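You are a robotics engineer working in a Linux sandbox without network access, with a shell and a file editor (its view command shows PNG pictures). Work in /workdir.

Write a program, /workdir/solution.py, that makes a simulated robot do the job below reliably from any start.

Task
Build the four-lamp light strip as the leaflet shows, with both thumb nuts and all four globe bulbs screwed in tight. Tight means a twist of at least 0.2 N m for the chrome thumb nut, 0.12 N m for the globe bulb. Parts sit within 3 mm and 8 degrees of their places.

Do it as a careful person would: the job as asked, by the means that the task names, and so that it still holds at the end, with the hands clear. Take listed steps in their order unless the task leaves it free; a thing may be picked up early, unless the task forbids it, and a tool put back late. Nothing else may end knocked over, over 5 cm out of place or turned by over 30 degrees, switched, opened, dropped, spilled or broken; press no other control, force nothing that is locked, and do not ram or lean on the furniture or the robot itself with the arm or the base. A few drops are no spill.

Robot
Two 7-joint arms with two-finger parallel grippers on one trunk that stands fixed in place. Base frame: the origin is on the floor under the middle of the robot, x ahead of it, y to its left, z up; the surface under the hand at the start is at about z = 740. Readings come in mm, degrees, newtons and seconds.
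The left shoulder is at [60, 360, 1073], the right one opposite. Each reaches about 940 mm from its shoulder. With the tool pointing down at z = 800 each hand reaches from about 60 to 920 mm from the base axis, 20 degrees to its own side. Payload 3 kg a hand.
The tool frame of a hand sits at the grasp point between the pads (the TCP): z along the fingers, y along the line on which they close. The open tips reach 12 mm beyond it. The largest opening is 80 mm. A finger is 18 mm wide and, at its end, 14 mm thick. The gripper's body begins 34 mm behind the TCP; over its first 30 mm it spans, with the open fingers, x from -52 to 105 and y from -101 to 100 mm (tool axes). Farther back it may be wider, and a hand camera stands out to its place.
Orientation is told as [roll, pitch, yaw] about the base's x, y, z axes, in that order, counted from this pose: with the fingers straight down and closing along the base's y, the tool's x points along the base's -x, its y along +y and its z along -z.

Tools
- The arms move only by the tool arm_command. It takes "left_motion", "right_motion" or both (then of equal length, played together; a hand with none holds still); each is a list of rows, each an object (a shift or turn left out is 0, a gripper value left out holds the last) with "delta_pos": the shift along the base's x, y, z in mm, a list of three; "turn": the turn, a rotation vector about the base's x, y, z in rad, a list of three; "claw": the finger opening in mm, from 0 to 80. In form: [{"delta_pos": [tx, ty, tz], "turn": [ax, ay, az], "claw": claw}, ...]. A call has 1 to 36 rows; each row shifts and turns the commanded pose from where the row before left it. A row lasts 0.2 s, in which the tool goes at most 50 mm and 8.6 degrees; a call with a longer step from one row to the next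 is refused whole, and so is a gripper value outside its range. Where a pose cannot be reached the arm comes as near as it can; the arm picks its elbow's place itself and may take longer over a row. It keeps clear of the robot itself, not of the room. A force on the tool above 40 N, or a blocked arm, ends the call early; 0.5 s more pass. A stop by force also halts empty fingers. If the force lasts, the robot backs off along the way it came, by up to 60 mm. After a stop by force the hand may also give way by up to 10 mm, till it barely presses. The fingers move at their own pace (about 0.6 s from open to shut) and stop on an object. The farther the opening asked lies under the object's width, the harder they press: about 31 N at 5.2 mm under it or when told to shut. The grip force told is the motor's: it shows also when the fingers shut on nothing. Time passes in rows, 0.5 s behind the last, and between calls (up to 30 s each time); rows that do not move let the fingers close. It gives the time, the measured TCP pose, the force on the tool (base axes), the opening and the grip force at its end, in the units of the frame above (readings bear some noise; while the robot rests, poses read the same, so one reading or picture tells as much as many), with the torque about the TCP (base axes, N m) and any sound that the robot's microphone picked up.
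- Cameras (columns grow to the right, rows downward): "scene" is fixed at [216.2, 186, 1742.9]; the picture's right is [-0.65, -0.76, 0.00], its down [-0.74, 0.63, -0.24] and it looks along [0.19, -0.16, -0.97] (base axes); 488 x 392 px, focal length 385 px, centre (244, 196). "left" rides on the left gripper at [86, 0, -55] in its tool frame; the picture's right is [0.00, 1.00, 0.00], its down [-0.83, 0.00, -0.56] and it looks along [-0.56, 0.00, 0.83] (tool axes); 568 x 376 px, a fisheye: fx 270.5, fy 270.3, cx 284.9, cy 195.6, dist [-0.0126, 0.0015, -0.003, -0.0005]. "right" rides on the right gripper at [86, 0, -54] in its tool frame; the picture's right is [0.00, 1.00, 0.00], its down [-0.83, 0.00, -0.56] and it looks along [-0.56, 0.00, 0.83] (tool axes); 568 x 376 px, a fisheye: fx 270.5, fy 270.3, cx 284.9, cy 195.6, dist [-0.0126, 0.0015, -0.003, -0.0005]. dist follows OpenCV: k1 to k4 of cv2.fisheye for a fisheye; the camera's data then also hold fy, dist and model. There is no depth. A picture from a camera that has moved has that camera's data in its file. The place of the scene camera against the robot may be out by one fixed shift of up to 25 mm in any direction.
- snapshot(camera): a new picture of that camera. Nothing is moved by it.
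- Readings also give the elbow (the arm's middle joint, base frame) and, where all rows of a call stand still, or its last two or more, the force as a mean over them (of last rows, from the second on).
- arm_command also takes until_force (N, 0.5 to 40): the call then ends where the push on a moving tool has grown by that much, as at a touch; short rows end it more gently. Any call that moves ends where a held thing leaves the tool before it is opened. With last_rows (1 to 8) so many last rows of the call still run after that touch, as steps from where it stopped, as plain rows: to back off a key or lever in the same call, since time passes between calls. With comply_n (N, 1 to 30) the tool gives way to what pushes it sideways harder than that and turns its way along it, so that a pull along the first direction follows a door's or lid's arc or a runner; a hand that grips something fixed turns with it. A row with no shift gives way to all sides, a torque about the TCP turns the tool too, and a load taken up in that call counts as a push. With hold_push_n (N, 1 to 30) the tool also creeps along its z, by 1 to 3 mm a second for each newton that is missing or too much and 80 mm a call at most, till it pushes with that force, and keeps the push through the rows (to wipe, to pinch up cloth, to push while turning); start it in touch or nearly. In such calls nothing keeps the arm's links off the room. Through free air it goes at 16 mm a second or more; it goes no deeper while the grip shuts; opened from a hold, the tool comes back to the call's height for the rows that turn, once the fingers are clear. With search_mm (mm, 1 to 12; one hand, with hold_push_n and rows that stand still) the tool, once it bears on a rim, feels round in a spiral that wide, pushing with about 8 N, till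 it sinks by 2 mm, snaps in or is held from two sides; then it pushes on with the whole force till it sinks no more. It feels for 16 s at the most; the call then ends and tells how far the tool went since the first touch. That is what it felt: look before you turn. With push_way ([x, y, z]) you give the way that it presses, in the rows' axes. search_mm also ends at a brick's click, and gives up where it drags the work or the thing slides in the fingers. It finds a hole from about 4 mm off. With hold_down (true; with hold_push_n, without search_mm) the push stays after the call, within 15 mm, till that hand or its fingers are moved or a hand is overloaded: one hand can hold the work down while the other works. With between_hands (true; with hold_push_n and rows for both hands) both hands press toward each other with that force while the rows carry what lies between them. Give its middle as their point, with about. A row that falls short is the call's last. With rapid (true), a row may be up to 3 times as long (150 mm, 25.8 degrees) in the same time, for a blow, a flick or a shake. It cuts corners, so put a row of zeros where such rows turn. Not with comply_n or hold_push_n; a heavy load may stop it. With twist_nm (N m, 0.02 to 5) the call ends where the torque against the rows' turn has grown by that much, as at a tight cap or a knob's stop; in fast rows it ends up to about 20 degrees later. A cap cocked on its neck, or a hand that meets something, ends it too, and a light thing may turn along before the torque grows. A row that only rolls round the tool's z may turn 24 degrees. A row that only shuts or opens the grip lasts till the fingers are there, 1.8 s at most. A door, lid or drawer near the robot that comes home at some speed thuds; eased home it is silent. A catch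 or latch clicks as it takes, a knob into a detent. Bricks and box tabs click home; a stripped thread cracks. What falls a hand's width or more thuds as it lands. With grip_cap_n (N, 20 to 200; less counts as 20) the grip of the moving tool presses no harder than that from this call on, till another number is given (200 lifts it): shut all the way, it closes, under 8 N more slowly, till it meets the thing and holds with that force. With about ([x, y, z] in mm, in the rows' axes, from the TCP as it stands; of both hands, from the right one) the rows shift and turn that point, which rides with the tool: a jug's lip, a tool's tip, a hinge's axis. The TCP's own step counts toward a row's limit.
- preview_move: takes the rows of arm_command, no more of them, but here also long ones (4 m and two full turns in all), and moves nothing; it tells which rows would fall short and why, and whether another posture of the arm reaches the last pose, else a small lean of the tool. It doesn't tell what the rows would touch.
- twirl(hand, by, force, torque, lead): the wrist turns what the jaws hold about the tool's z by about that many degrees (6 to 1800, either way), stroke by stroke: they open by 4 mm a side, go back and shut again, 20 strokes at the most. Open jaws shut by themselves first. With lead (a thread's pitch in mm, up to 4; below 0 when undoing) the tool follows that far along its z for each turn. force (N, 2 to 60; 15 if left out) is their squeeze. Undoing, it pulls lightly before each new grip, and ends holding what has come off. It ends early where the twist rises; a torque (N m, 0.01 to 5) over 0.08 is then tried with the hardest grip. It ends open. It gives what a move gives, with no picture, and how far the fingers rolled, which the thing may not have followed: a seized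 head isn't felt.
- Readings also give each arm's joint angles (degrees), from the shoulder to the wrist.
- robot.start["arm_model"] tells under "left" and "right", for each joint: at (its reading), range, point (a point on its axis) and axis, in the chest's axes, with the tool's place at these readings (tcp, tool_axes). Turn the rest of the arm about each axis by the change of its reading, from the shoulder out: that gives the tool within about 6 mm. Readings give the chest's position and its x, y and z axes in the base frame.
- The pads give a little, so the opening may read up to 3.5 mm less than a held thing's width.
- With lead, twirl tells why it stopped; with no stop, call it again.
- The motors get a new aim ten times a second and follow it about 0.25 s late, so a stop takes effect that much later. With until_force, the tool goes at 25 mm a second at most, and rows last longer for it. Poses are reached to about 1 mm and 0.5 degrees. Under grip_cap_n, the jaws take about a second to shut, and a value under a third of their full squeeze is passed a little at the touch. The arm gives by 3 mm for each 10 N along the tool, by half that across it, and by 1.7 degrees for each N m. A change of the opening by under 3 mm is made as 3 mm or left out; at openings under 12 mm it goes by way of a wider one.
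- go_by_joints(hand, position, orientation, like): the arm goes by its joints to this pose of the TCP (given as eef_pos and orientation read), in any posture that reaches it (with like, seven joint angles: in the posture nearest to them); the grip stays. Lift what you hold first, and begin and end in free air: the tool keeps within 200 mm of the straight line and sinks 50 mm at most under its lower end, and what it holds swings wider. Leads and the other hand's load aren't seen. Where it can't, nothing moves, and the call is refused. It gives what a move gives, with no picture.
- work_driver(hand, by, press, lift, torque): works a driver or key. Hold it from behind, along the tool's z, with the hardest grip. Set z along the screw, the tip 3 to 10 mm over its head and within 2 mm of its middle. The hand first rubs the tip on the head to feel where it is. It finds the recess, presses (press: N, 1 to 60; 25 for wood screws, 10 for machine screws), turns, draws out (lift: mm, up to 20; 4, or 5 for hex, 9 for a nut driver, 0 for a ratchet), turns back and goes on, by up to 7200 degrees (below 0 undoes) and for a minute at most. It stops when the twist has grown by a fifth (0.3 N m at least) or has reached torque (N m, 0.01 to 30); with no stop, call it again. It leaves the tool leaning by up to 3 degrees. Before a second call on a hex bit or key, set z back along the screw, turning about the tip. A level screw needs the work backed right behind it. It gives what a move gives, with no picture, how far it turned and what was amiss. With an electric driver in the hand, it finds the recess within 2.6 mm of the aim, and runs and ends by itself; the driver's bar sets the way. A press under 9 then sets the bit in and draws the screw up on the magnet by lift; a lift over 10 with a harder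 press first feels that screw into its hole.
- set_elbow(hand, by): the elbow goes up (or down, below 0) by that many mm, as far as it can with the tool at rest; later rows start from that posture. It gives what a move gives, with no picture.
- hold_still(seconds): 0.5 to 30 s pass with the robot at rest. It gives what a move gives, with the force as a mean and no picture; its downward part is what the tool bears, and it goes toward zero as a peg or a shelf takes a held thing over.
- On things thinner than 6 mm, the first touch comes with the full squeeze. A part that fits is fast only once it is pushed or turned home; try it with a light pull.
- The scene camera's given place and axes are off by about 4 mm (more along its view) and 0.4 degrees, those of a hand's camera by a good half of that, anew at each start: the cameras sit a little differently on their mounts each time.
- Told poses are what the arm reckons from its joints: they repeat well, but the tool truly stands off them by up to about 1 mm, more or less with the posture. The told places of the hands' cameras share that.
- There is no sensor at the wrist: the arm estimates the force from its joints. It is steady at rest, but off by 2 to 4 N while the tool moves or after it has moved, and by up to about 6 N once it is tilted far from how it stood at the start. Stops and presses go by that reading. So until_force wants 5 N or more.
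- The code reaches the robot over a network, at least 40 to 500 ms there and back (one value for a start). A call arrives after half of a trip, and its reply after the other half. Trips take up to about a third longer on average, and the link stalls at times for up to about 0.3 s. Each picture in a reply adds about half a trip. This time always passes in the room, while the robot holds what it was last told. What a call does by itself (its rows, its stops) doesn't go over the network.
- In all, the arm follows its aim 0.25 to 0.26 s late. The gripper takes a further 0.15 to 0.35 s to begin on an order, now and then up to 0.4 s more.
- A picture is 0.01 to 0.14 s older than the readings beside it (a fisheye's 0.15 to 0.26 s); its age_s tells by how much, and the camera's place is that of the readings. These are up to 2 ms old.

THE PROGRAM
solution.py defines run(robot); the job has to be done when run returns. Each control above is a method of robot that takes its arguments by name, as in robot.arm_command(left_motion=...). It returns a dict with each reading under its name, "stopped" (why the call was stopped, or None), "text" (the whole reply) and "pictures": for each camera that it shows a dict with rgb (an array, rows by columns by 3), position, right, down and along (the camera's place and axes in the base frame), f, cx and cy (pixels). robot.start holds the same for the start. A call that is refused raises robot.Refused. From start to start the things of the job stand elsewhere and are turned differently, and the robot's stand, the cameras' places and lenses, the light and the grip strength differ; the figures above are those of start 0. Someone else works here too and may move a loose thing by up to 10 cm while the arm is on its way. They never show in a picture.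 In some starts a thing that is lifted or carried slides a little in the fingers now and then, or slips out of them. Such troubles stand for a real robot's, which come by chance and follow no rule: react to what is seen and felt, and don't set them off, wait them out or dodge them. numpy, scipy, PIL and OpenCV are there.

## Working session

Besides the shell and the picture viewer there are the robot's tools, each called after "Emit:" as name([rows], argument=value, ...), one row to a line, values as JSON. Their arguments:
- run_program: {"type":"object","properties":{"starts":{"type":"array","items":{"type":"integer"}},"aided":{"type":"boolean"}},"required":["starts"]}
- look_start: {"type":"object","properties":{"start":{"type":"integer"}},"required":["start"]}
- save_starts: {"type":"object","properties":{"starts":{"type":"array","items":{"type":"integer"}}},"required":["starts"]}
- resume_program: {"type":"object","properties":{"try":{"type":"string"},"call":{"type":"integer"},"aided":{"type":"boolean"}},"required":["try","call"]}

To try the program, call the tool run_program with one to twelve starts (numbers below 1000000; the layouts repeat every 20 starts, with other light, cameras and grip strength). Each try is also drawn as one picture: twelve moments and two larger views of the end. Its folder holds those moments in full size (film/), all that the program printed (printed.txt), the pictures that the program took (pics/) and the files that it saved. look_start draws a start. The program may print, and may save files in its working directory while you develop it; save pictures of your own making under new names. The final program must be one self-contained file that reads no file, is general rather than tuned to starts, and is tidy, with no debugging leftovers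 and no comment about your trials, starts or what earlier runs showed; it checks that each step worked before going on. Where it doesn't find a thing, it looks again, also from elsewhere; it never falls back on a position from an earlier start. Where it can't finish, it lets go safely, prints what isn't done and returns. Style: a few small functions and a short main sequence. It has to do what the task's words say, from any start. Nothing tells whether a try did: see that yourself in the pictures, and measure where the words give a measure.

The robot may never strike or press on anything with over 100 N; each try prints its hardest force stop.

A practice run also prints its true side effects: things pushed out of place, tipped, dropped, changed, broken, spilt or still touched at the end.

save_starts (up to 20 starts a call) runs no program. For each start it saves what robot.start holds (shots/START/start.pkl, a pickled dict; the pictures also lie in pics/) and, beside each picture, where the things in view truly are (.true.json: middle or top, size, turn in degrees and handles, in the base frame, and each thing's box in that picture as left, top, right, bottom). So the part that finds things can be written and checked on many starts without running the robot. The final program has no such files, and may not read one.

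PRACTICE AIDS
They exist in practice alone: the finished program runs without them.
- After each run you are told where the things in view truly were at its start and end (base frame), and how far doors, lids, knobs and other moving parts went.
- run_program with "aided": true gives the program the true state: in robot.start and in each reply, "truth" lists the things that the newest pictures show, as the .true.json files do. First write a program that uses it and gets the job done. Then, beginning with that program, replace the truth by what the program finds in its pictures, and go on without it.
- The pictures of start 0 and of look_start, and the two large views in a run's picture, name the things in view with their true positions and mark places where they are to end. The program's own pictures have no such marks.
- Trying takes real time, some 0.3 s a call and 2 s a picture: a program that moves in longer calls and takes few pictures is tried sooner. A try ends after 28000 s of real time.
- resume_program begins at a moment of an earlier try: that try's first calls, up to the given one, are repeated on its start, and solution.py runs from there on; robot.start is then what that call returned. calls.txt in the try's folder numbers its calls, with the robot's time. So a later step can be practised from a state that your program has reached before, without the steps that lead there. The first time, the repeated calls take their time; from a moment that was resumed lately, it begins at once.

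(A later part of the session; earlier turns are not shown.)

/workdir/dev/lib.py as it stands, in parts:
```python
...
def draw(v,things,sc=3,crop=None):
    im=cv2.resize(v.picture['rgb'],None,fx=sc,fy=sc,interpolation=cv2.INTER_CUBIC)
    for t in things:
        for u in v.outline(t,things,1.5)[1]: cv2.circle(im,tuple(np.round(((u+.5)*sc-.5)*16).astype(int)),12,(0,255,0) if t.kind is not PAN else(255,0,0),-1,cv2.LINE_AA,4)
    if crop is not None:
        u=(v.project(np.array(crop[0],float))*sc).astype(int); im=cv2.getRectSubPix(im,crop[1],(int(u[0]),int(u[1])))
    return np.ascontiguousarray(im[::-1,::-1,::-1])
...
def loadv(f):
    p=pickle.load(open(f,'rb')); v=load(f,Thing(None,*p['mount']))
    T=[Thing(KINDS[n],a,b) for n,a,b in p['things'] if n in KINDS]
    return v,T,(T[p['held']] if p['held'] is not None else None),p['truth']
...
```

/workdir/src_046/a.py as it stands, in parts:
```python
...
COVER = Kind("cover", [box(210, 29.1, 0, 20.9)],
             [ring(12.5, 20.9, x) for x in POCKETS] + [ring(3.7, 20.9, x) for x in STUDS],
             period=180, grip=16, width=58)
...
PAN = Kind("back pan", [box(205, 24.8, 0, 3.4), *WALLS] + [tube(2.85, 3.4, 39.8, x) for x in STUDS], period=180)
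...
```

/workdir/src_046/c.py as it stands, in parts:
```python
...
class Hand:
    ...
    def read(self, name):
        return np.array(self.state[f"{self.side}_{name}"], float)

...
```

Emit:
run_program(starts=[0,1,2,3,4,5], aided=true)

```text
start 0: the program ran to its end; ended at 1020 s after 475 calls; force stops 0; side effects: none; picture: runs/050_start0/film.png
truly, at the start (base frame, mm): porcelain lampholder middle [333.0, 220.0, 775.0], turned -90.0 degrees; brass lamp sleeve middle [397.0, 222.0, 764.0], turned -90.0 degrees; porcelain lampholder middle [333.0, 155.0, 775.0], turned -90.0 degrees; brass lamp sleeve middle [397.0, 155.0, 764.0], turned -90.0 degrees; porcelain lampholder middle [333.0, -55.0, 775.0], turned -90.0 degrees; brass lamp sleeve middle [397.0, -55.0, 764.0], turned -90.0 degrees; porcelain lampholder middle [333.0, -120.0, 775.0], turned -90.0 degrees; brass lamp sleeve middle [397.0, -122.0, 764.0], turned -90.0 degrees; black spacer middle [333.0, 85.0, 762.0], turned -90.0 degrees; black spacer middle [333.0, 15.0, 762.0], turned -90.0 degrees; chrome lamp cover middle [573.0, 50.0, 762.0], turned -90.0 degrees; chrome thumb nut middle [397.0, 85.0, 761.0], turned -90.0 degrees; chrome thumb nut middle [397.0, 15.0, 761.0], turned -90.0 degrees; globe bulb middle [335.0, 295.0, 789.0], turned -90.0 degrees; globe bulb middle [419.0, 295.0, 789.0], turned -90.0 degrees; globe bulb middle [335.0, -195.0, 789.0], turned -90.0 degrees
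truly, at the end (base frame, mm): porcelain lampholder middle [485.0, 207.0, 779.0], turned -179.0 degrees; brass lamp sleeve middle [390.0, 500.0, 752.0], turned 0.0 degrees; porcelain lampholder middle [485.0, 102.0, 779.0], turned -89.0 degrees; brass lamp sleeve middle [397.0, 155.0, 764.0], turned -90.0 degrees; porcelain lampholder middle [485.0, -3.0, 779.0], turned -89.0 degrees; brass lamp sleeve middle [397.0, -55.0, 764.0], turned -89.0 degrees; porcelain lampholder middle [485.0, -108.0, 779.0], turned 1.0 degrees; brass lamp sleeve middle [397.0, -122.0, 764.0], turned -90.0 degrees; black spacer middle [485.0, 155.0, 766.0], turned -135.0 degrees; chrome lamp cover middle [485.0, 49.0, 768.0], turned -90.0 degrees; chrome thumb nut middle [397.0, 85.0, 761.0], turned -90.0 degrees; chrome thumb nut middle [397.0, 15.0, 761.0], turned -90.0 degrees; globe bulb middle [335.0, -195.0, 789.0], turned -90.0 degrees; globe bulb middle [419.0, -195.0, 789.0], turned -90.0 degrees; lamp back pan middle [485.0, 50.0, 772.0], turned -90.0 degrees; lamp parts board middle [455.0, 50.0, 755.0], turned -90.0 degrees
87 DROPPED lampholder across 0.92 [472.31  -6.78 829.4 ]
97 FOUND AGAIN lampholder [472.15  -6.38 762.43] yaw 0.41 tilt 0.0 TRUE [472.0, -6.0, 787.0] foot 764.0 yaw -90.0 tilt 0
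167 DROPPED lampholder across 0.86 [463.13 109.99 830.  ]
177 FOUND AGAIN lampholder [450.48 110.54 764.14] yaw -24.84 tilt 92.0 mid [427.89 110.31 763.36] TRUE [428.0, 111.0, 764.0] foot 751.0 yaw -90.0 tilt 92
250 FOUND AGAIN lampholder [393.48 478.6  751.92] yaw -80.29 tilt 92.7 mid [389.75 500.86 750.84] TRUE [390.0, 501.0, 752.0] foot 739.0 yaw -170.0 tilt 92
250 SET ASIDE
315 FOUND AGAIN lampholder [400.33 501.84 738.62] yaw 13.38 tilt 0.0 TRUE [400.0, 502.0, 763.0] foot 740.0 yaw -76.0 tilt 0
315 SET ASIDE
404 DROPPED lampholder across 0.94 [ 476.29 -108.19  829.4 ]
414 FOUND AGAIN lampholder [ 476.37 -108.99  762.38] yaw 84.13 tilt 0.0 TRUE [477.0, -109.0, 787.0] foot 764.0 yaw -5.0 tilt 0
486 DROPPED lampholder across 0.81 [457.24 209.19 829.  ]
496 FOUND AGAIN lampholder [437.5  203.28 763.8 ] yaw 18.92 tilt 91.4 mid [419.22 190.   763.24] TRUE [419.0, 190.0, 764.0] foot 751.0 yaw 35.0 tilt 92
496 IN THE WAY sleeve [397.41 221.82 750.62] yaw -0.23 tilt 0.0
562 FOUND AGAIN sleeve [389.78 499.62 738.62] yaw -0.32 tilt 0.0 TRUE [390.0, 500.0, 752.0] foot 740.0 yaw 0.0 tilt 0
562 SET ASIDE
617 FOUND AGAIN lampholder [397.39 418.99 753.36] yaw -71.67 tilt 94.5 mid [393.63 441.2  751.59] TRUE [393.0, 441.0, 752.0] foot 739.0 yaw -80.0 tilt 92
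617 SET ASIDE
682 FOUND AGAIN lampholder [441.32 542.02 738.62] yaw 14.29 tilt 0.0 TRUE [441.0, 542.0, 763.0] foot 740.0 yaw -165.0 tilt 0
682 SET ASIDE
765 DROPPED spacer across 0.81 [456.19 -42.29 825.5 ]
775 FOUND AGAIN spacer [431.54 -17.1  757.42] yaw 168.53 tilt 90.0 mid [432.68 -26.96 757.41] TRUE [433.0, -27.0, 759.0] foot 749.0 yaw 6.0 tilt 90
832 FOUND AGAIN spacer [398.06 433.4  745.29] yaw -43.25 tilt 90.4 mid [389.95 439.12 745.22] TRUE [390.0, 439.0, 747.0] foot 737.0 yaw -125.0 tilt 90
832 SET ASIDE
884 FOUND AGAIN spacer [418.1  422.55 738.62] yaw -0.45 tilt 0.0 TRUE [418.0, 422.0, 750.0] foot 740.0 yaw -158.0 tilt 0
884 SET ASIDE
961 DROPPED spacer across 1.00 [485.18 153.68 824.4 ]
971 FOUND AGAIN spacer [485.26 154.76 754.65] yaw -18.62 tilt 0.0 TRUE [485.0, 155.0, 766.0] foot 756.0 yaw -135.0 tilt 0

start 1: the program ran to its end; ended at 1311 s after 439 calls; force stops 1, the hardest at 40 N; side effects: none; picture: runs/050_start1/film.png
truly, at the start (base frame, mm): porcelain lampholder middle [333.0, 220.0, 775.0], turned -90.0 degrees; brass lamp sleeve middle [397.0, 222.0, 764.0], turned -90.0 degrees; porcelain lampholder middle [333.0, 155.0, 775.0], turned -90.0 degrees; brass lamp sleeve middle [397.0, 155.0, 764.0], turned -90.0 degrees; porcelain lampholder middle [333.0, -55.0, 775.0], turned -90.0 degrees; brass lamp sleeve middle [397.0, -55.0, 764.0], turned -90.0 degrees; porcelain lampholder middle [333.0, -120.0, 775.0], turned -90.0 degrees; brass lamp sleeve middle [397.0, -122.0, 764.0], turned -90.0 degrees; black spacer middle [333.0, 85.0, 762.0], turned -90.0 degrees; black spacer middle [333.0, 15.0, 762.0], turned -90.0 degrees; chrome lamp cover middle [573.0, 50.0, 762.0], turned -90.0 degrees;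 chrome thumb nut middle [397.0, 85.0, 761.0], turned -90.0 degrees; chrome thumb nut middle [397.0, 15.0, 761.0], turned -90.0 degrees; globe bulb middle [335.0, 295.0, 789.0], turned -90.0 degrees; globe bulb middle [419.0, 295.0, 789.0], turned -90.0 degrees; globe bulb middle [335.0, -195.0, 789.0], turned -90.0 degrees
truly, at the end (base frame, mm): porcelain lampholder middle [333.0, 220.0, 775.0], turned -90.0 degrees; brass lamp sleeve middle [397.0, 222.0, 764.0], turned -90.0 degrees; porcelain lampholder middle [486.0, 103.0, 779.0], turned 90.0 degrees; brass lamp sleeve middle [397.0, 155.0, 764.0], turned -90.0 degrees; porcelain lampholder middle [486.0, -2.0, 779.0], turned 90.0 degrees; brass lamp sleeve middle [397.0, -55.0, 764.0], turned -90.0 degrees; porcelain lampholder middle [513.0, -104.0, 771.0], turned -157.0 degrees; brass lamp sleeve middle [397.0, -122.0, 764.0], turned -90.0 degrees; black spacer middle [333.0, 85.0, 762.0], turned -90.0 degrees; black spacer middle [333.0, 15.0, 762.0], turned -90.0 degrees; chrome lamp cover middle [573.0, 50.0, 762.0], turned -90.0 degrees; chrome thumb nut middle [397.0, 85.0, 761.0], turned -90.0 degrees; chrome thumb nut middle [397.0, 15.0, 761.0], turned -90.0 degrees; globe bulb middle [335.0, 295.0, 789.0], turned -90.0 degrees; globe bulb middle [419.0, 295.0, 789.0], turned -90.0 degrees; globe bulb middle [335.0, -195.0, 789.0], turned -90.0 degrees
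stop); the commanded pose is now the measured one
407 DROPPED lampholder across 0.97 [481.35 102.48 828.9 ]
419 FOUND AGAIN lampholder [494.37 103.24 777.36] yaw -157.42 tilt 110.3 mid [515.43 105.58 769.5 ] TRUE [515.0, 106.0, 771.0] foot 749.0 yaw -81.0 tilt 111
501 FOUND AGAIN lampholder [407.22 508.23 738.92] yaw 15.24 tilt 0.0 TRUE [406.0, 508.0, 763.0] foot 740.0 yaw 105.0 tilt 0
501 SET ASIDE
590 DROPPED lampholder across 0.95 [ 476.78 -109.38  829.2 ]
603 FOUND AGAIN lampholder [ 494.6  -113.27  777.86] yaw -158.23 tilt 111.3 mid [ 513.67 -104.36  769.63] TRUE [513.0, -104.0, 771.0] foot 750.0 yaw -157.0 tilt 112
664 FOUND AGAIN lampholder [ 494.47 -113.04  778.41] yaw -156.92 tilt 111.5 mid [ 513.56 -104.24  770.12] TRUE [513.0, -104.0, 771.0] foot 750.0 yaw -157.0 tilt 112
725 FOUND AGAIN lampholder [ 494.36 -113.13  777.89] yaw -157.79 tilt 111.1 mid [ 513.5  -104.3   769.74] TRUE [513.0, -104.0, 771.0] foot 750.0 yaw -157.0 tilt 112
787 FOUND AGAIN lampholder [ 494.57 -113.19  778.01] yaw -156.95 tilt 111.5 mid [ 513.65 -104.36  769.71] TRUE [513.0, -104.0, 771.0] foot 750.0 yaw -157.0 tilt 112
848 FOUND AGAIN lampholder [ 494.62 -112.93  778.59] yaw -157.41 tilt 112.4 mid [ 513.61 -104.2   769.99] TRUE [513.0, -104.0, 771.0] foot 750.0 yaw -157.0 tilt 112
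910 FOUND AGAIN lampholder [ 494.37 -113.04  778.09] yaw -157.21 tilt 111.3 mid [ 513.5  -104.25  769.88] TRUE [513.0, -104.0, 771.0] foot 750.0 yaw -157.0 tilt 112
971 FOUND AGAIN lampholder [ 494.25 -113.15  777.94] yaw -156.56 tilt 111.1 mid [ 513.41 -104.34  769.82] TRUE [513.0, -104.0, 771.0] foot 750.0 yaw -157.0 tilt 112
1032 FOUND AGAIN lampholder [ 494.27 -113.22  778.16] yaw -156.01 tilt 111.0 mid [ 513.42 -104.38  770.05] TRUE [513.0, -104.0, 771.0] foot 750.0 yaw -157.0 tilt 112
1093 FOUND AGAIN lampholder [ 494.53 -113.1   778.11] yaw -156.65 tilt 111.4 mid [ 513.63 -104.27  769.87] TRUE [513.0, -104.0, 771.0] foot 750.0 yaw -157.0 tilt 112
1154 FOUND AGAIN lampholder [ 494.27 -113.19  778.16] yaw -156.95 tilt 111.2 mid [ 513.39 -104.33  770.  ] TRUE [513.0, -104.0, 771.0] foot 750.0 yaw -157.0 tilt 112
1215 FOUND AGAIN lampholder [ 494.45 -113.13  778.05] yaw -156.39 tilt 111.2 mid [ 513.57 -104.28  769.88] TRUE [513.0, -104.0, 771.0] foot 750.0 yaw -157.0 tilt 112
1277 FOUND AGAIN lampholder [ 494.43 -112.99  778.22] yaw -157.37 tilt 111.6 mid [ 513.52 -104.2   769.91] TRUE [513.0, -104.0, 771.0] foot 750.0 yaw -157.0 tilt 112
1277 FAILED a lampholder doesn't go into its place

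start 2: the program ran to its end; ended at 1021 s after 371 calls; force stops 0; side effects: none; picture: runs/050_start2/film.png
truly, at the start (base frame, mm): porcelain lampholder middle [333.0, 220.0, 775.0], turned -90.0 degrees; brass lamp sleeve middle [397.0, 222.0, 764.0], turned -90.0 degrees; porcelain lampholder middle [333.0, 155.0, 775.0], turned -90.0 degrees; brass lamp sleeve middle [397.0, 155.0, 764.0], turned -90.0 degrees; porcelain lampholder middle [333.0, -55.0, 775.0], turned -90.0 degrees; brass lamp sleeve middle [397.0, -55.0, 764.0], turned -90.0 degrees; porcelain lampholder middle [333.0, -120.0, 775.0], turned -90.0 degrees; brass lamp sleeve middle [397.0, -122.0, 764.0], turned -90.0 degrees; black spacer middle [333.0, 85.0, 762.0], turned -90.0 degrees; black spacer middle [333.0, 15.0, 762.0], turned -90.0 degrees; chrome lamp cover middle [573.0, 50.0, 762.0], turned -90.0 degrees; chrome thumb nut middle [397.0, 85.0, 761.0], turned -90.0 degrees; chrome thumb nut middle [397.0, 15.0, 761.0], turned -90.0 degrees; globe bulb middle [335.0, 295.0, 789.0], turned -90.0 degrees; globe bulb middle [419.0, 295.0, 789.0], turned -90.0 degrees; globe bulb middle [335.0, -195.0, 789.0], turned -90.0 degrees
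truly, at the end (base frame, mm): porcelain lampholder middle [333.0, 220.0, 775.0], turned -90.0 degrees; brass lamp sleeve middle [397.0, 222.0, 764.0], turned -90.0 degrees; porcelain lampholder middle [514.0, 95.0, 771.0], turned -105.0 degrees; brass lamp sleeve middle [397.0, 155.0, 764.0], turned -90.0 degrees; porcelain lampholder middle [485.0, -3.0, 779.0], turned -90.0 degrees; brass lamp sleeve middle [397.0, -55.0, 764.0], turned -90.0 degrees; porcelain lampholder middle [333.0, -120.0, 775.0], turned -90.0 degrees; brass lamp sleeve middle [397.0, -122.0, 764.0], turned -90.0 degrees; black spacer middle [333.0, 85.0, 762.0], turned -90.0 degrees; black spacer middle [333.0, 15.0, 762.0], turned -90.0 degrees; chrome lamp cover middle [573.0, 50.0, 762.0], turned -90.0 degrees; chrome thumb nut middle [397.0, 85.0, 761.0], turned -90.0 degrees; chrome thumb nut middle [397.0, 15.0, 761.0], turned -90.0 degrees; globe bulb middle [335.0, 295.0, 789.0], turned -90.0 degrees; globe bulb middle [419.0, 295.0, 789.0], turned -90.0 degrees; globe bulb middle [335.0, -195.0, 789.0], turned -90.0 degrees
91 DROPPED lampholder across 0.82 [457.55 -12.09 829.7 ]
102 FOUND AGAIN lampholder [442.69 -12.66 763.56] yaw -20.35 tilt 91.4 mid [420.1  -12.67 763.02] TRUE [420.0, -12.0, 764.0] foot 751.0 yaw -90.0 tilt 92
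179 FOUND AGAIN lampholder [395.4  477.14 751.39] yaw -45.03 tilt 91.6 mid [391.4  499.37 750.77] TRUE [391.0, 499.0, 752.0] foot 739.0 yaw -170.0 tilt 92
179 SET ASIDE
247 FOUND AGAIN lampholder [400.46 502.15 738.68] yaw 14.86 tilt 0.0 TRUE [400.0, 502.0, 763.0] foot 740.0 yaw -75.0 tilt 0
247 SET ASIDE
338 DROPPED lampholder across 0.95 [478.03 104.65 829.2 ]
390 FOUND AGAIN lampholder [494.65 100.07 778.61] yaw 165.93 tilt 111.2 mid [514.93  94.34 770.44] TRUE [514.0, 95.0, 771.0] foot 751.0 yaw -105.0 tilt 112
448 FOUND AGAIN lampholder [494.47 100.14 778.15] yaw 164.84 tilt 111.6 mid [514.72  94.52 769.85] TRUE [514.0, 95.0, 771.0] foot 751.0 yaw -105.0 tilt 112
502 FOUND AGAIN lampholder [494.31 100.18 777.65] yaw 164.14 tilt 110.6 mid [514.69  94.51 769.69] TRUE [514.0, 95.0, 771.0] foot 751.0 yaw -105.0 tilt 112
556 FOUND AGAIN lampholder [494.29 100.26 777.69] yaw 164.01 tilt 110.8 mid [514.64  94.6  769.66] TRUE [514.0, 95.0, 771.0] foot 751.0 yaw -105.0 tilt 112
610 FOUND AGAIN lampholder [494.38 100.2  777.38] yaw 164.50 tilt 110.7 mid [514.75  94.54 769.37] TRUE [514.0, 95.0, 771.0] foot 751.0 yaw -105.0 tilt 112
664 FOUND AGAIN lampholder [494.39 100.32 777.57] yaw 163.50 tilt 110.9 mid [514.72  94.62 769.51] TRUE [514.0, 95.0, 771.0] foot 751.0 yaw -105.0 tilt 112
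718 FOUND AGAIN lampholder [494.24 100.28 777.87] yaw 163.70 tilt 111.0 mid [514.57  94.59 769.79] TRUE [514.0, 95.0, 771.0] foot 751.0 yaw -105.0 tilt 112
772 FOUND AGAIN lampholder [494.41 100.45 777.25] yaw 161.62 tilt 110.4 mid [514.76  94.58 769.38] TRUE [514.0, 95.0, 771.0] foot 751.0 yaw -105.0 tilt 112
826 FOUND AGAIN lampholder [494.27 100.47 777.85] yaw 163.61 tilt 110.8 mid [514.6   94.72 769.81] TRUE [514.0, 95.0, 771.0] foot 751.0 yaw -105.0 tilt 112
879 FOUND AGAIN lampholder [494.34 100.31 777.38] yaw 164.37 tilt 110.8 mid [514.69  94.68 769.33] TRUE [514.0, 95.0, 771.0] foot 751.0 yaw -105.0 tilt 112
933 FOUND AGAIN lampholder [494.45 100.19 777.02] yaw 164.69 tilt 110.6 mid [514.83  94.54 769.07] TRUE [514.0, 95.0, 771.0] foot 751.0 yaw -105.0 tilt 112
987 FOUND AGAIN lampholder [494.36 100.15 777.44] yaw 165.87 tilt 110.7 mid [514.74  94.54 769.44] TRUE [514.0, 95.0, 771.0] foot 751.0 yaw -105.0 tilt 112
987 FAILED a lampholder doesn't go into its place

start 3: the program ran to its end; ended at 327 s after 117 calls; force stops 0; side effects: none; picture: runs/050_start3/film.png
truly, at the start (base frame, mm): porcelain lampholder middle [333.0, 220.0, 775.0], turned -90.0 degrees; brass lamp sleeve middle [397.0, 222.0, 764.0], turned -90.0 degrees; porcelain lampholder middle [333.0, 155.0, 775.0], turned -90.0 degrees; brass lamp sleeve middle [397.0, 155.0, 764.0], turned -90.0 degrees; porcelain lampholder middle [333.0, -55.0, 775.0], turned -90.0 degrees; brass lamp sleeve middle [397.0, -55.0, 764.0], turned -90.0 degrees; porcelain lampholder middle [333.0, -120.0, 775.0], turned -90.0 degrees; brass lamp sleeve middle [397.0, -122.0, 764.0], turned -90.0 degrees; black spacer middle [333.0, 85.0, 762.0], turned -90.0 degrees;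 black spacer middle [333.0, 15.0, 762.0], turned -90.0 degrees; chrome lamp cover middle [573.0, 50.0, 762.0], turned -90.0 degrees; chrome thumb nut middle [397.0, 85.0, 761.0], turned -90.0 degrees; chrome thumb nut middle [397.0, 15.0, 761.0], turned -90.0 degrees; globe bulb middle [335.0, 295.0, 789.0], turned -90.0 degrees; globe bulb middle [419.0, 295.0, 789.0], turned -90.0 degrees; globe bulb middle [335.0, -195.0, 789.0], turned -90.0 degrees
truly, at the end (base frame, mm): porcelain lampholder middle [333.0, 220.0, 775.0], turned -90.0 degrees; brass lamp sleeve middle [397.0, 222.0, 764.0], turned -90.0 degrees; porcelain lampholder middle [333.0, 155.0, 775.0], turned -90.0 degrees; brass lamp sleeve middle [397.0, 155.0, 764.0], turned -90.0 degrees; porcelain lampholder middle [515.0, -11.0, 771.0], turned -110.0 degrees; brass lamp sleeve middle [397.0, -55.0, 764.0], turned -90.0 degrees; porcelain lampholder middle [333.0, -120.0, 775.0], turned -90.0 degrees; brass lamp sleeve middle [397.0, -122.0, 764.0], turned -90.0 degrees; black spacer middle [333.0, 85.0, 762.0], turned -90.0 degrees; black spacer middle [333.0, 15.0, 762.0], turned -90.0 degrees; chrome lamp cover middle [573.0, 50.0, 762.0], turned -90.0 degrees; chrome thumb nut middle [397.0, 85.0, 761.0], turned -90.0 degrees; chrome thumb nut middle [397.0, 15.0, 761.0], turned -90.0 degrees; globe bulb middle [335.0, 295.0, 789.0], turned -90.0 degrees; globe bulb middle [419.0, 295.0, 789.0], turned -90.0 degrees; globe bulb middle [335.0, -195.0, 789.0], turned -90.0 degrees
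84   reply [331.8 -54.8 830.4] 0.0 stopped in row 4 (left hand): the held thing left the tool; the commanded pose is now the measured one
94 FOUND AGAIN lampholder [332.26 -55.93 751.21] yaw 89.69 tilt 0.0 TRUE [333.0, -56.0, 775.0] foot 752.0 yaw -90.0 tilt 0
141 DROPPED lampholder across 0.98 [481.02  -3.87 830.1 ]
151 FOUND AGAIN lampholder [475.92  93.22 792.5 ] yaw -0.81 tilt 173.5 mid [476.15  90.68 770.04] TRUE [515.0, -11.0, 771.0] foot 746.0 yaw -110.0 tilt 112
294 FAILED a lampholder is lost

start 4: the program ran to its end; ended at 2022 s after 840 calls; force stops 2, the hardest at 40 N; side effects: none; picture: runs/050_start4/film.png
truly, at the start (base frame, mm): porcelain lampholder middle [333.0, 220.0, 775.0], turned -90.0 degrees; brass lamp sleeve middle [397.0, 222.0, 764.0], turned -90.0 degrees; porcelain lampholder middle [333.0, 155.0, 775.0], turned -90.0 degrees; brass lamp sleeve middle [397.0, 155.0, 764.0], turned -90.0 degrees; porcelain lampholder middle [333.0, -55.0, 775.0], turned -90.0 degrees; brass lamp sleeve middle [397.0, -55.0, 764.0], turned -90.0 degrees; porcelain lampholder middle [333.0, -120.0, 775.0], turned -90.0 degrees; brass lamp sleeve middle [397.0, -122.0, 764.0], turned -90.0 degrees; black spacer middle [333.0, 85.0, 762.0], turned -90.0 degrees; black spacer middle [333.0, 15.0, 762.0], turned -90.0 degrees; chrome lamp cover middle [573.0, 50.0, 762.0], turned -90.0 degrees; chrome thumb nut middle [397.0, 85.0, 761.0], turned -90.0 degrees; chrome thumb nut middle [397.0, 15.0, 761.0], turned -90.0 degrees; globe bulb middle [335.0, 295.0, 789.0], turned -90.0 degrees; globe bulb middle [419.0, 295.0, 789.0], turned -90.0 degrees; globe bulb middle [335.0, -195.0, 789.0], turned -90.0 degrees
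truly, at the end (base frame, mm): porcelain lampholder middle [485.0, 206.0, 779.0], turned 179.0 degrees; brass lamp sleeve middle [397.0, 221.0, 764.0], turned -88.0 degrees; porcelain lampholder middle [485.0, 101.0, 779.0], turned -90.0 degrees; brass lamp sleeve middle [397.0, 154.0, 764.0], turned -90.0 degrees; porcelain lampholder middle [485.0, -4.0, 779.0], turned -90.0 degrees; brass lamp sleeve middle [397.0, -56.0, 764.0], turned -90.0 degrees; porcelain lampholder middle [485.0, -109.0, 779.0], turned 0.0 degrees; black spacer middle [485.0, 153.0, 766.0], turned -64.0 degrees; chrome lamp cover middle [485.0, 49.0, 768.0], turned -90.0 degrees; chrome thumb nut middle [397.0, 84.0, 761.0], turned -90.0 degrees; chrome thumb nut middle [397.0, 14.0, 761.0], turned -90.0 degrees; globe bulb middle [335.0, 294.0, 789.0], turned -90.0 degrees; globe bulb middle [419.0, 294.0, 789.0], turned -90.0 degrees; globe bulb middle [335.0, -196.0, 789.0], turned -90.0 degrees; lamp back pan middle [485.0, 48.0, 772.0], turned -90.0 degrees; lamp parts board middle [455.0, 49.0, 755.0], turned -90.0 degrees
98 421.89 739.4 ] yaw 14.46 tilt 0.0 TRUE [499.0, 422.0, 763.0] foot 740.0 yaw -75.0 tilt 0
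1097 SET ASIDE
1155 FOUND AGAIN lampholder [565.7  391.45 739.4 ] yaw 20.77 tilt 0.0 TRUE [566.0, 392.0, 763.0] foot 740.0 yaw -69.0 tilt 0
1202   reply [566.2 391.4 815.7] 0.0 stopped in row 4 (left hand): the held thing left the tool; the commanded pose is now the measured one
1212 FOUND AGAIN lampholder [564.63 391.31 739.4 ] yaw 17.23 tilt 0.0 TRUE [565.0, 392.0, 763.0] foot 740.0 yaw -73.0 tilt 0
1297   reply [332.5 219.3 790.9] 22.2 stopped in row 1 (left hand): the force on the tool passed its limit at 40 N (the readings are from after the stop); the commanded pose is now the measured one
1305 DROPPED lampholder across 0.88 [467.11 208.05 830.  ]
1316 FOUND AGAIN lampholder [459.64 203.79 768.41] yaw -1.88 tilt 97.5 mid [437.44 206.83 765.48] TRUE [438.0, 207.0, 766.0] foot 750.0 yaw 0.0 tilt 97
1387 FOUND AGAIN lampholder [391.92 418.19 751.91] yaw -38.28 tilt 90.8 mid [385.39 439.82 751.6 ] TRUE [386.0, 439.0, 752.0] foot 739.0 yaw -73.0 tilt 92
1387 SET ASIDE
1451 FOUND AGAIN lampholder [393.51 399.41 751.91] yaw -52.92 tilt 91.1 mid [389.59 421.66 751.46] TRUE [390.0, 421.0, 752.0] foot 739.0 yaw -80.0 tilt 92
1451 SET ASIDE
1520 FOUND AGAIN lampholder [499.11 421.68 739.4 ] yaw 14.34 tilt 0.0 TRUE [499.0, 422.0, 763.0] foot 740.0 yaw -165.0 tilt 0
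1520 SET ASIDE
1595 DROPPED spacer across 0.88 [465.53 -47.97 825.1 ]
1606 FOUND AGAIN spacer [465.21 -47.17 755.48] yaw 29.73 tilt 0.0 TRUE [466.0, -47.0, 766.0] foot 756.0 yaw -50.0 tilt 0
1663 DROPPED spacer across 0.96 [477.96 149.99 824.9 ]
1674 FOUND AGAIN spacer [435.99 137.89 758.12] yaw 116.64 tilt 89.8 mid [428.9  144.84 758.15] TRUE [429.0, 145.0, 759.0] foot 749.0 yaw -135.0 tilt 90
1735 FOUND AGAIN spacer [407.88 428.78 746.36] yaw -64.26 tilt 89.9 mid [409.47 418.98 746.38] TRUE [410.0, 419.0, 747.0] foot 737.0 yaw -170.0 tilt 90
1735 SET ASIDE
1807 FOUND AGAIN spacer [359.41 438.13 746.08] yaw 13.38 tilt 89.8 mid [369.2  439.74 746.12] TRUE [370.0, 440.0, 747.0] foot 737.0 yaw 100.0 tilt 90
1807 SET ASIDE
1871 FOUND AGAIN spacer [499.5  423.06 739.4 ] yaw -20.41 tilt 0.0 TRUE [500.0, 423.0, 750.0] foot 740.0 yaw -99.0 tilt 180
1871 SET ASIDE
1940   reply [572.6  48.8 805. ] 0.0 stopped in row 5 (left hand): the held thing left the tool; the commanded pose is now the measured one
1952 FOUND AGAIN cover [571.7   48.85 751.4 ] yaw 90.03 tilt 0.0 TRUE [572.0, 49.0, 762.0] foot 752.0 yaw -90.0 tilt 0

start 5: the program ran to its end; ended at 1439 s after 556 calls; force stops 1, the hardest at 40 N; side effects: none; picture: runs/050_start5/film.png
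truly, at the start (base frame, mm): porcelain lampholder middle [333.0, 220.0, 775.0], turned -90.0 degrees; brass lamp sleeve middle [397.0, 222.0, 764.0], turned -90.0 degrees; porcelain lampholder middle [333.0, 155.0, 775.0], turned -90.0 degrees; brass lamp sleeve middle [397.0, 155.0, 764.0], turned -90.0 degrees; porcelain lampholder middle [333.0, -55.0, 775.0], turned -90.0 degrees; brass lamp sleeve middle [397.0, -55.0, 764.0], turned -90.0 degrees; porcelain lampholder middle [333.0, -120.0, 775.0], turned -90.0 degrees; brass lamp sleeve middle [397.0, -122.0, 764.0], turned -90.0 degrees; black spacer middle [333.0, 85.0, 762.0], turned -90.0 degrees; black spacer middle [333.0, 15.0, 762.0], turned -90.0 degrees; chrome lamp cover middle [573.0, 50.0, 762.0], turned -90.0 degrees; chrome thumb nut middle [397.0, 85.0, 761.0], turned -90.0 degrees; chrome thumb nut middle [397.0, 15.0, 761.0], turned -90.0 degrees; globe bulb middle [335.0, 295.0, 789.0], turned -90.0 degrees; globe bulb middle [419.0, 295.0, 789.0], turned -90.0 degrees; globe bulb middle [335.0, -195.0, 789.0], turned -90.0 degrees
truly, at the end (base frame, mm): porcelain lampholder middle [485.0, 208.0, 779.0], turned 0.0 degrees; brass lamp sleeve middle [397.0, 222.0, 764.0], turned -90.0 degrees; porcelain lampholder middle [484.0, 103.0, 779.0], turned -90.0 degrees; brass lamp sleeve middle [397.0, 155.0, 764.0], turned -90.0 degrees; porcelain lampholder middle [484.0, -2.0, 779.0], turned -90.0 degrees; brass lamp sleeve middle [391.0, -58.0, 764.0], turned -84.0 degrees; porcelain lampholder middle [484.0, -107.0, 779.0], turned 0.0 degrees; brass lamp sleeve middle [396.0, -122.0, 764.0], turned -87.0 degrees; black spacer middle [484.0, 156.0, 766.0], turned 22.0 degrees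; chrome lamp cover middle [484.0, 50.0, 768.0], turned -90.0 degrees; chrome thumb nut middle [397.0, 85.0, 761.0], turned -90.0 degrees; chrome thumb nut middle [397.0, 15.0, 761.0], turned -90.0 degrees; globe bulb middle [335.0, 295.0, 789.0], turned -90.0 degrees; globe bulb middle [419.0, 295.0, 789.0], turned -90.0 degrees; globe bulb middle [335.0, -195.0, 789.0], turned -90.0 degrees; globe bulb middle [419.0, -195.0, 789.0], turned -90.0 degrees
6 750.94] yaw -66.35 tilt 91.1 mid [390.34 500.07 750.52] TRUE [391.0, 500.0, 752.0] foot 739.0 yaw -171.0 tilt 92
226 SET ASIDE
306 FOUND AGAIN lampholder [400.64 502.72 738.65] yaw 13.92 tilt 0.0 TRUE [401.0, 503.0, 763.0] foot 740.0 yaw -75.0 tilt 0
306 SET ASIDE
364 FOUND AGAIN lampholder [346.68 519.19 738.65] yaw 15.33 tilt 0.0 TRUE [347.0, 519.0, 763.0] foot 740.0 yaw -75.0 tilt 0
459 DROPPED lampholder across 0.98 [482.35 103.04 829.4 ]
471 FOUND AGAIN lampholder [483.75 103.12 754.96] yaw -0.35 tilt 0.0 TRUE [484.0, 103.0, 779.0] foot 756.0 yaw -90.0 tilt 0
522 DROPPED lampholder across 0.82 [ 456.69 -109.75  829.1 ]
534 FOUND AGAIN lampholder [ 440.53 -104.21  764.16] yaw -31.68 tilt 92.0 mid [419.36 -96.35 763.36] TRUE [420.0, -96.0, 764.0] foot 751.0 yaw 160.0 tilt 92
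617 FOUND AGAIN lampholder [408.02 486.6  754.44] yaw -66.90 tilt 95.2 mid [390.13 500.26 752.37] TRUE [390.0, 501.0, 752.0] foot 739.0 yaw 143.0 tilt 92
617 SET ASIDE
688 FOUND AGAIN lampholder [399.78 502.37 738.65] yaw 14.67 tilt 0.0 TRUE [400.0, 503.0, 763.0] foot 740.0 yaw 15.0 tilt 0
688 SET ASIDE
778 DROPPED lampholder across 0.94 [475.54 207.89 829.2 ]
834 FOUND AGAIN lampholder [490.76 206.58 779.75] yaw 159.85 tilt 114.1 mid [511.39 206.98 770.52] TRUE [512.0, 207.0, 772.0] foot 749.0 yaw -21.0 tilt 114
926 FOUND AGAIN lampholder [384.66 494.33 751.83] yaw -25.88 tilt 91.1 mid [363.27 487.04 751.39] TRUE [364.0, 487.0, 752.0] foot 739.0 yaw -161.0 tilt 92
926 SET ASIDE
1004 FOUND AGAIN lampholder [400.52 502.84 738.65] yaw 14.70 tilt 0.0 TRUE [401.0, 503.0, 763.0] foot 740.0 yaw 15.0 tilt 0
1004 SET ASIDE
1056   reply [400.1 502.8 778.8] 22.3 stopped in row 1 (left hand): the force on the tool passed its limit at 40 N (the readings are from after the stop); the commanded pose is now the measured one
1098 DROPPED spacer across 0.95 [477.78 -52.14 824.2 ]
1110 FOUND AGAIN spacer [393.32 -11.59 757.81] yaw -74.71 tilt 89.9 mid [402.43 -15.54 757.82] TRUE [403.0, -15.0, 759.0] foot 749.0 yaw -113.0 tilt 90
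1179 FOUND AGAIN spacer [398.18 492.48 745.77] yaw 130.79 tilt 89.5 mid [390.08 498.22 745.86] TRUE [391.0, 498.0, 747.0] foot 737.0 yaw 55.0 tilt 90
1179 SET ASIDE
1252 FOUND AGAIN spacer [397.2  500.9  738.65] yaw 0.22 tilt 0.0 TRUE [397.0, 501.0, 750.0] foot 740.0 yaw 83.0 tilt 180
1252 SET ASIDE
1340 DROPPED spacer across 0.93 [473.96 150.29 824.4 ]
1352 FOUND AGAIN spacer [473.89 150.51 753.97] yaw -0.73 tilt 0.0 TRUE [475.0, 150.0, 766.0] foot 756.0 yaw -48.0 tilt 0
```

```bash
cd /workdir && awk '$1>=338 && $1<=505' runs/050_start2/log.txt | cut -c1-260; echo; awk '$1>=141' runs/050_start3/log.txt | cut -c1-330
```

```text
 341.4 look 29 [517.7 168.7 881.2] [-0.1 15.   0. ] cmd [517.86 169.13 880.89] [ 0.   15.   -0.04]
 344.0 look 30 [517.6  38.8 881.1] [-0.1 15.  -0.1] cmd [517.82  39.17 880.85] [-0.04 15.   -0.04]
 348.4 look 31 [477.5  64.1 880.9] [ -0.1  15.  -90.1] cmd [477.78  64.29 880.77] [-90.04  15.    -0.04]
 348.4   search 82s [('0.23', 'lampholder [479.46 105.84 747.77] yaw 0.03 tilt 4.3'), ('0.23', 'lampholder [473.79  78.79 817.35] yaw -179.67 tilt 177.1 mid [473.81  79.93 794.78]'), ('0.19', 'lampholder [476.61 169.17 753.69] yaw 0.34 tilt 1.8')]
 348.4   search 16s [('0.30', 'lampholder [475.48 116.43 793.69] yaw 86.80 tilt 172.4 mid [474.8  119.33 771.28]'), ('0.30', 'lampholder [476.43  90.01 792.13] yaw -89.92 tilt 165.4 mid [475.91  95.68 770.26]')]
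 382.7 look 32 [573.  143.  940.9] [ -0.2  14.9 -45.2] cmd [573.26 143.18 940.77] [-45.08  14.96  -0.08]
 387.1 look 33 [382.3 143.4 940.9] [   0.2   14.8 -135.2] cmd [382.43 143.34 940.77] [-135.08   14.92    0.08]
 390.3 look 34 [437.6 104.1 940.5] [  -0.1   15.  -179.9] cmd [437.82 104.29 940.61] [-179.96   15.     -0.04]
 390.3   search 75s [('0.23', 'lampholder [532.11  89.98 766.73] yaw 177.68 tilt 17.8 mid [525.35  91.35 788.25]'), ('0.23', 'lampholder [544.03  89.64 765.3 ] yaw 170.38 tilt 80.7 mid [521.91  92.51 768.93]'), ('0.20', 'lampholder [526.17  92.81 762.11] yaw 9
 390.3   search 11s [('0.51', 'lampholder [494.65 100.07 778.61] yaw 165.93 tilt 111.2 mid [514.93  94.34 770.44]'), ('0.25', 'lampholder [533.22  90.87 768.21] yaw -179.75 tilt 35.4 mid [520.21  92.4  786.62]')]
 390.3 FOUND AGAIN lampholder [494.65 100.07 778.61] yaw 165.93 tilt 111.2 mid [514.93  94.34 770.44] TRUE [514.0, 95.0, 771.0] foot 751.0 yaw -105.0 tilt 112
 390.3   joints [   5.7   -7.9   29.7  152.7  -12.7   22.5 -133. ] 
 390.3   handiest 5 (array([528.56,  86.34, 765.72]), array([-15.78,   0.  ,   0.  ]), 37) -1.0
 428.7 look 35 [528.3  87.  855.6] [  0.1   0.  -15.8] cmd [528.45  86.6  855.67] [-15.79   0.     0.04]
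 428.7   follow back pan [485.59  49.99 750.68] yaw 90.00 tilt 0.0
 428.7   measure True lampholder [494.45 100.39 778.61] yaw 166.20 tilt 111.2 mid [514.76  94.76 770.44] [0.6 1. ] TRUE [514.0, 95.0, 771.0] foot 751.0 yaw -105.0 tilt 112
 431.7 look 36 [528.5  87.  814.9] [  0.1   0.  -15.8] cmd [528.39  86.75 814.72] [-15.79   0.     0.04]
 431.7   measure True lampholder [494.32 100.21 778.61] yaw 166.32 tilt 111.2 mid [514.64  94.62 770.44] [0.66 1.  ] TRUE [514.0, 95.0, 771.0] foot 751.0 yaw -105.0 tilt 112
 436.1   lower 765.7 False [528.8  87.1 785.6] F [ 1.1 -0.1  0.5] stopped in row 12 (left hand): the force on the tool changed by as much as was asked; the commanded pose now l
 440.7 look 37 [555.2 159.9 880.4] [ 0.  15.2  0. ] cmd [554.86 159.73 880.57] [ 0.   15.08  0.  ]
 443.2 look 38 [554.4  30.  880.6] [ 0.  15.2  0. ] cmd [554.54  29.77 880.65] [ 0.   15.08  0.  ]
 447.6 look 39 [514.6  54.9 880.7] [  0.   14.8 -89.9] cmd [514.62  54.73 880.69] [-89.96  14.92   0.  ]
 447.6   search 66s [('0.24', 'lampholder [531.89  90.67 767.71] yaw 178.96 tilt 21.2 mid [523.73  90.88 788.78]'), ('0.17', 'lampholder [528.    84.09 751.04] yaw 87.91 tilt 16.8 mid [527.2   90.58 772.67]'), ('0.17', 'lampholder [616.44  20.82 821.99] yaw -1
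 447.6   search 8s [('0.53', 'lampholder [494.47 100.14 778.15] yaw 164.84 tilt 111.6 mid [514.72  94.52 769.85]'), ('0.32', 'lampholder [600.27  -0.27 847.74] yaw 179.34 tilt 124.7 mid [618.78  -1.89 834.88]')]
 447.6 FOUND AGAIN lampholder [494.47 100.14 778.15] yaw 164.84 tilt 111.6 mid [514.72  94.52 769.85] TRUE [514.0, 95.0, 771.0] foot 751.0 yaw -105.0 tilt 112
 447.6   joints [  5.6  23.7  32.4 119.4 -30.6  53.9 -31.9] 
 447.6   handiest 4 (array([530.48,  94.29, 765.13]), array([-15.52,   0.  ,   0.  ]), 37) -3.6
 482.7 look 40 [530.   94.6 854.7] [  0.3  -0.1 -15.7] cmd [530.29  94.42 854.96] [-15.59  -0.04   0.12]
 482.7   follow back pan [485.67  49.81 750.68] yaw 90.01 tilt 0.0
 482.7   measure True lampholder [494.68 100.21 778.15] yaw 164.82 tilt 111.6 mid [514.93  94.58 769.85] [0.62 1.  ] TRUE [514.0, 95.0, 771.0] foot 751.0 yaw -105.0 tilt 112
 485.7 look 41 [529.9  94.2 813.7] [  0.3  -0.1 -15.7] cmd [530.69  94.35 814.13] [-15.59  -0.04   0.12]
 485.7   measure True lampholder [494.57 100.02 778.15] yaw 164.82 tilt 111.6 mid [514.82  94.39 769.85] [0.66 1.  ] TRUE [514.0, 95.0, 771.0] foot 751.0 yaw -105.0 tilt 112
 490.2   lower 765.1 False [530.5  94.4 785.7] F [0.9 0.  0.4] stopped in row 12 (left hand): the force on the tool changed by as much as was asked; the commanded pose now l
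 494.9 look 42 [554.8 159.2 880.8] [-0.3 15.1  0.1] cmd [554.81 159.32 880.73] [ 0.04 15.04 -0.12]
 497.4 look 43 [554.7  29.3 880.7] [ 0.1 15.1  0.2] cmd [554.77  29.36 880.69] [ 0.08 15.04  0.04]
 501.8 look 44 [514.4  54.1 880.9] [  0.1  14.8 -89.8] cmd [514.65  54.28 880.77] [-89.92  14.92   0.04]
 501.8   search 62s [('0.23', 'lampholder [530.97  91.11 758.95] yaw -148.57 tilt 20.4 mid [524.64  86.4  780.12]'), ('0.17', 'lampholder [616.32  20.57 822.1 ] yaw -94.50 tilt 86.5 mid [614.45  -1.91 823.47]'), ('0.17', 'lampholder [480.68 117.47 770.56] yaw 
 501.8   search 11s [('0.56', 'lampholder [494.31 100.18 777.65] yaw 164.14 tilt 110.6 mid [514.69  94.51 769.69]'), ('0.34', 'lampholder [600.43  -0.63 847.63] yaw 179.59 tilt 124.7 mid [618.9   -2.58 834.76]')]
 501.8 FOUND AGAIN lampholder [494.31 100.18 777.65] yaw 164.14 tilt 110.6 mid [514.69  94.51 769.69] TRUE [514.0, 95.0, 771.0] foot 751.0 yaw -105.0 tilt 112
 501.8   joints [  5.9  23.7  32.2 119.4 -30.5  53.8 -31.8] 
 501.8   handiest 10 (array([530.55,  94.25, 767.88]), array([-15.55,   0.  ,   0.  ]), 37) -7.0

 144.1 look 15 [520.4  61.4 882.2] [ 0.3 15.2  0. ] cmd [520.42  61.37 881.61] [ 0.   15.08  0.12]
 146.5 look 16 [520.1 -68.6 881.5] [-0.1 15.1 -0.1] cmd [520.3  -68.63 881.33] [-0.04 15.04 -0.04]
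 150.6 look 17 [480.1 -44.2 881.6] [ -0.1  15.1 -90. ] cmd [480.3  -43.87 881.37] [-90.    15.04  -0.04]
 150.6   search 54s [('0.36', 'lampholder [475.37  10.88 794.79] yaw 0.48 tilt 172.2 mid [476.68  13.66 772.4 ]'), ('0.32', 'lampholder [475.86  96.71 751.7 ] yaw 0.62 tilt 4.5'), ('0.28', 'lampholder [475.1  -41.71 798.82] yaw 89.94 tilt 178.2 mid [475.81 -41.75 776.23]')]
 150.6   search 20s [('0.40', 'lampholder [475.92  93.22 792.5 ] yaw -0.81 tilt 173.5 mid [476.15  90.68 770.04]'), ('0.28', 'lampholder [474.19 -44.35 799.59] yaw -95.27 tilt 162.7 mid [475.12 -37.68 778.02]')]
 150.6 FOUND AGAIN lampholder [475.92  93.22 792.5 ] yaw -0.81 tilt 173.5 mid [476.15  90.68 770.04] TRUE [515.0, -11.0, 771.0] foot 746.0 yaw -110.0 tilt 112
 150.6   joints [ 13.8  31.3  35.9 109.3 -32.2  61.  -22.7] 
 150.6   handiest 9 (array([476.31,  88.83, 772.09]), array([-84.79,   0.  ,   0.  ]), 37) -2.1
 184.0 look 18 [475.7  88.9 859.1] [ -0.1   0.  -84.5] cmd [476.07  88.86 859.1 ] [-84.68   0.    -0.04]
 184.0   follow back pan [484.61  49.53 751.21] yaw 89.94 tilt 0.0
 184.0   measure True lampholder [477.58  91.96 792.5 ] yaw -4.02 tilt 173.5 mid [477.67  89.41 770.04] [0.46 0.8 ] TRUE [515.0, -11.0, 771.0] foot 746.0 yaw -110.0 tilt 112
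 186.8 look 19 [477.6  86.8 818.6] [ -0.1   0.  -84.5] cmd [477.83  87.56 818.09] [-84.68   0.    -0.04]
 186.8   measure True lampholder [479.58  97.91 792.5 ] yaw 0.90 tilt 173.5 mid [479.89  95.38 770.04] [0.39 0.75] TRUE [515.0, -11.0, 771.0] foot 746.0 yaw -110.0 tilt 112
 191.8   lower 772.1 False [480.2  93.  776.4] F [ 0.3 -0.9  0.2] stopped in row 16 (left hand): the force on the tool changed by as much as was asked; the commanded pose now l
 200.7 look 20 [520.  160.  880.9] [ 0.2 15.1 -0.1] cmd [519.93 160.23 881.09] [-0.04 15.04  0.08]
 203.0 look 21 [520.6  29.4 881.1] [ 0.2 15.1 -0.1] cmd [520.6  29.4 881.1] [-0.1 15.1  0.2]
 207.1 look 22 [479.8  56.  880.8] [ -0.3  14.9 -90. ] cmd [479.85  55.63 881.05] [-90.    14.96  -0.12]
 207.1   search 44s [('0.30', 'lampholder [475.65   4.27 793.37] yaw 90.03 tilt 176.2 mid [476.04   2.84 770.82]'), ('0.29', 'lampholder [475.57  29.93 793.38] yaw 90.83 tilt 176.2 mid [476.04  31.37 770.83]'), ('0.28', 'lampholder [475.28 -23.23 797.42] yaw 89.85 tilt 177.1 mid [475.78 -24.25 774.85]')]
 207.1   search 11s [('0.35', 'lampholder [476.18   1.88 749.5 ] yaw -0.55 tilt 5.6'), ('0.31', 'lampholder [475.32 -22.23 796.36] yaw -0.42 tilt 169.2 mid [476.05 -26.4  774.16]')]
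 241.2 look 23 [575.8 134.  941. ] [ -0.2  14.8 -45. ] cmd [575.53 134.16 941.13] [-45.    14.92  -0.08]
 245.4 look 24 [384.2 133.8 941.4] [   0.2   15.1 -134.5] cmd [384.34 134.08 941.29] [-134.8    15.04    0.08]
 248.4 look 25 [439.5  95.2 941. ] [ -0.2  15.  179.9] cmd [439.73  95.31 941.13] [-180.04   15.     -0.08]
 248.4   search 168s [('0.25', 'lampholder [548.08  -4.18 766.57] yaw 129.56 tilt 87.2 mid [526.14  -9.46 767.69]'), ('0.21', 'lampholder [527.5   -9.19 762.09] yaw 29.14 tilt 0.5'), ('0.18', 'lampholder [631.44 127.73 824.08] yaw -90.67 tilt 177.1 mid [632.51 127.32 801.51]')]
 248.4   search 11s [('0.36', 'lampholder [493.91 -14.9  778.36] yaw -113.93 tilt 111.5 mid [514.6  -11.22 770.06]'), ('0.26', 'lampholder [529.54 -38.01 784.4 ] yaw -68.23 tilt 109.0 mid [527.65 -16.73 777.03]')]
 286.4 look 26 [ 520.1  246.3 1051.4] [-0.1 15.  -0.1] cmd [ 519.97  245.75 1051.29] [-0.04 15.   -0.04]
 289.5 look 27 [ 520.2  -53.9 1050.8] [-0.1 15.  -0.1] cmd [ 520.01  -54.33 1051.05] [-0.04 15.   -0.04]
 293.5 look 28 [ 480.    55.5 1051.2] [ -0.1  14.9 -90. ] cmd [ 479.93   55.43 1051.21] [-90.    14.96  -0.04]
 293.5   search 375s [('0.24', 'lampholder [ 588.36 -168.14  769.96] yaw -179.12 tilt 19.9 mid [ 581.14 -165.52  791.22]'), ('0.19', 'lampholder [ 652.21 -195.14  764.25] yaw 4.04 tilt 112.5 mid [ 631.33 -195.    755.61]'), ('0.15', 'lampholder [ 92.99 266.7  764.72] yaw -11.23 tilt 9.1')]
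 293.5   search 12s [('0.22', 'lampholder [ 592.8  -170.92  757.24] yaw -178.43 tilt 19.5 mid [ 585.61 -173.2   778.54]'), ('0.15', 'lampholder [ 97.32 265.4  767.57] yaw -10.11 tilt 9.9')]
 293.5 FAILED a lampholder is lost
```

```bash
cd /workdir && cat > dev/t44.py <<'E'
exec(open('/workdir/dev/lib.py').read())
ims=[]
for d,ns,c in (('050_start2',(29,31,36),(510,95,765)),('050_start3',(15,16,17),(500,0,765))):
    row=[]
    for n in ns:
        v,T,_,_=loadv(f'runs/{d}/v{n:03d}.pkl'); row.append(draw(v,[t for t in T if t.kind in (PAN,COVER)],2.5,(c,(600,520))))
    ims.append(np.hstack(row))
cv2.imwrite('/tmp/m.png',np.vstack(ims))
E
python3 dev/t44.py; awk '$1>=405 && $1<=500' runs/050_start1/log.txt | grep -v "look\|search" | cut -c1-200; awk '$1>=590 && $1<=790' runs/050_start1/log.txt | grep "handiest\|lower\|hold " | cut -c1-200
```

```text
 407.1 DROPPED lampholder across 0.97 [481.35 102.48 828.9 ]
 419.3 FOUND AGAIN lampholder [494.37 103.24 777.36] yaw -157.42 tilt 110.3 mid [515.43 105.58 769.5 ] TRUE [515.0, 106.0, 771.0] foot 749.0 yaw -81.0 tilt 111
 419.3   joints [  0.5  20.3  38.2 125.8 -31.1  52.3 -29.6] 
 419.3   handiest 1 (array([530.27, 111.26, 765.56]), array([-173.66,    0.  ,    0.  ]), 37) 1.3
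 455.5   follow back pan [485.58  49.17 750.92] yaw 89.91 tilt 0.0
 455.5   measure True lampholder [494.92 103.21 777.36] yaw -157.07 tilt 110.3 mid [515.96 105.68 769.5 ] [0.56 0.97] TRUE [515.0, 106.0, 771.0] foot 749.0 yaw -81.0 tilt 111
 458.9   measure True lampholder [494.3  102.93 777.36] yaw -156.97 tilt 110.3 mid [515.35 105.43 769.5 ] [0.66 0.83] TRUE [515.0, 106.0, 771.0] foot 749.0 yaw -81.0 tilt 111
 464.7   lower 765.6 True [530.  111.1 765.1] F [-0.2 -0.7 -1.7] 
 466.1   hold 22.1 [-36.39   0.   -11.8 ]
 466.1   spot [390.   500.   738.92] [15. 72.  0.]
 481.1   tilted [381.81 497.81 807.61] [15. 72.  0.] [-28.3  41.3   8.4 111.7  -8.6  99.9   1.7] elbow [ 303.1  477.3 1255.9]
 484.1   lower 777.6 False [382.8 497.3 780.6] F [-0.3 -0.5 -0.4] stopped in row 10 (left hand): the force on the tool changed by as much as was asked; the commanded pose now l
 603.0   handiest 1 (array([525.81, -94.27, 765.07]), array([-154.94,    0.  ,    0.  ]), 37) -1.8
 646.9   lower 765.1 False [526.2 -93.9 785.6] F [ 0.4 -1.1 -1.1] stopped in row 13 (left hand): the force on the tool changed by as much as was asked; the commanded pose now l
 664.3   handiest 2 (array([ 529.09, -101.48,  765.49]), array([-155.24,    0.  ,    0.  ]), 37) -5.4
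 708.0   lower 765.5 False [ 529.4 -101.9  785.6] F [ 0.1 -1.6  0.1] stopped in row 12 (left hand): the force on the tool changed by as much as was asked; the commanded pose now l
 725.3   handiest 0 (array([527.39, -97.89, 765.07]), array([-155.23,    0.  ,    0.  ]), 37) -6.8
 769.4   lower 765.1 False [527.5 -99.1 785.9] F [-0.2 -0.2 -1.8] stopped in row 12 (left hand): the force on the tool changed by as much as was asked; the commanded pose now l
 786.6   handiest 7 (array([525.81, -94.32, 768.09]), array([-155.17,    0.  ,    0.  ]), 37) -7.3
```

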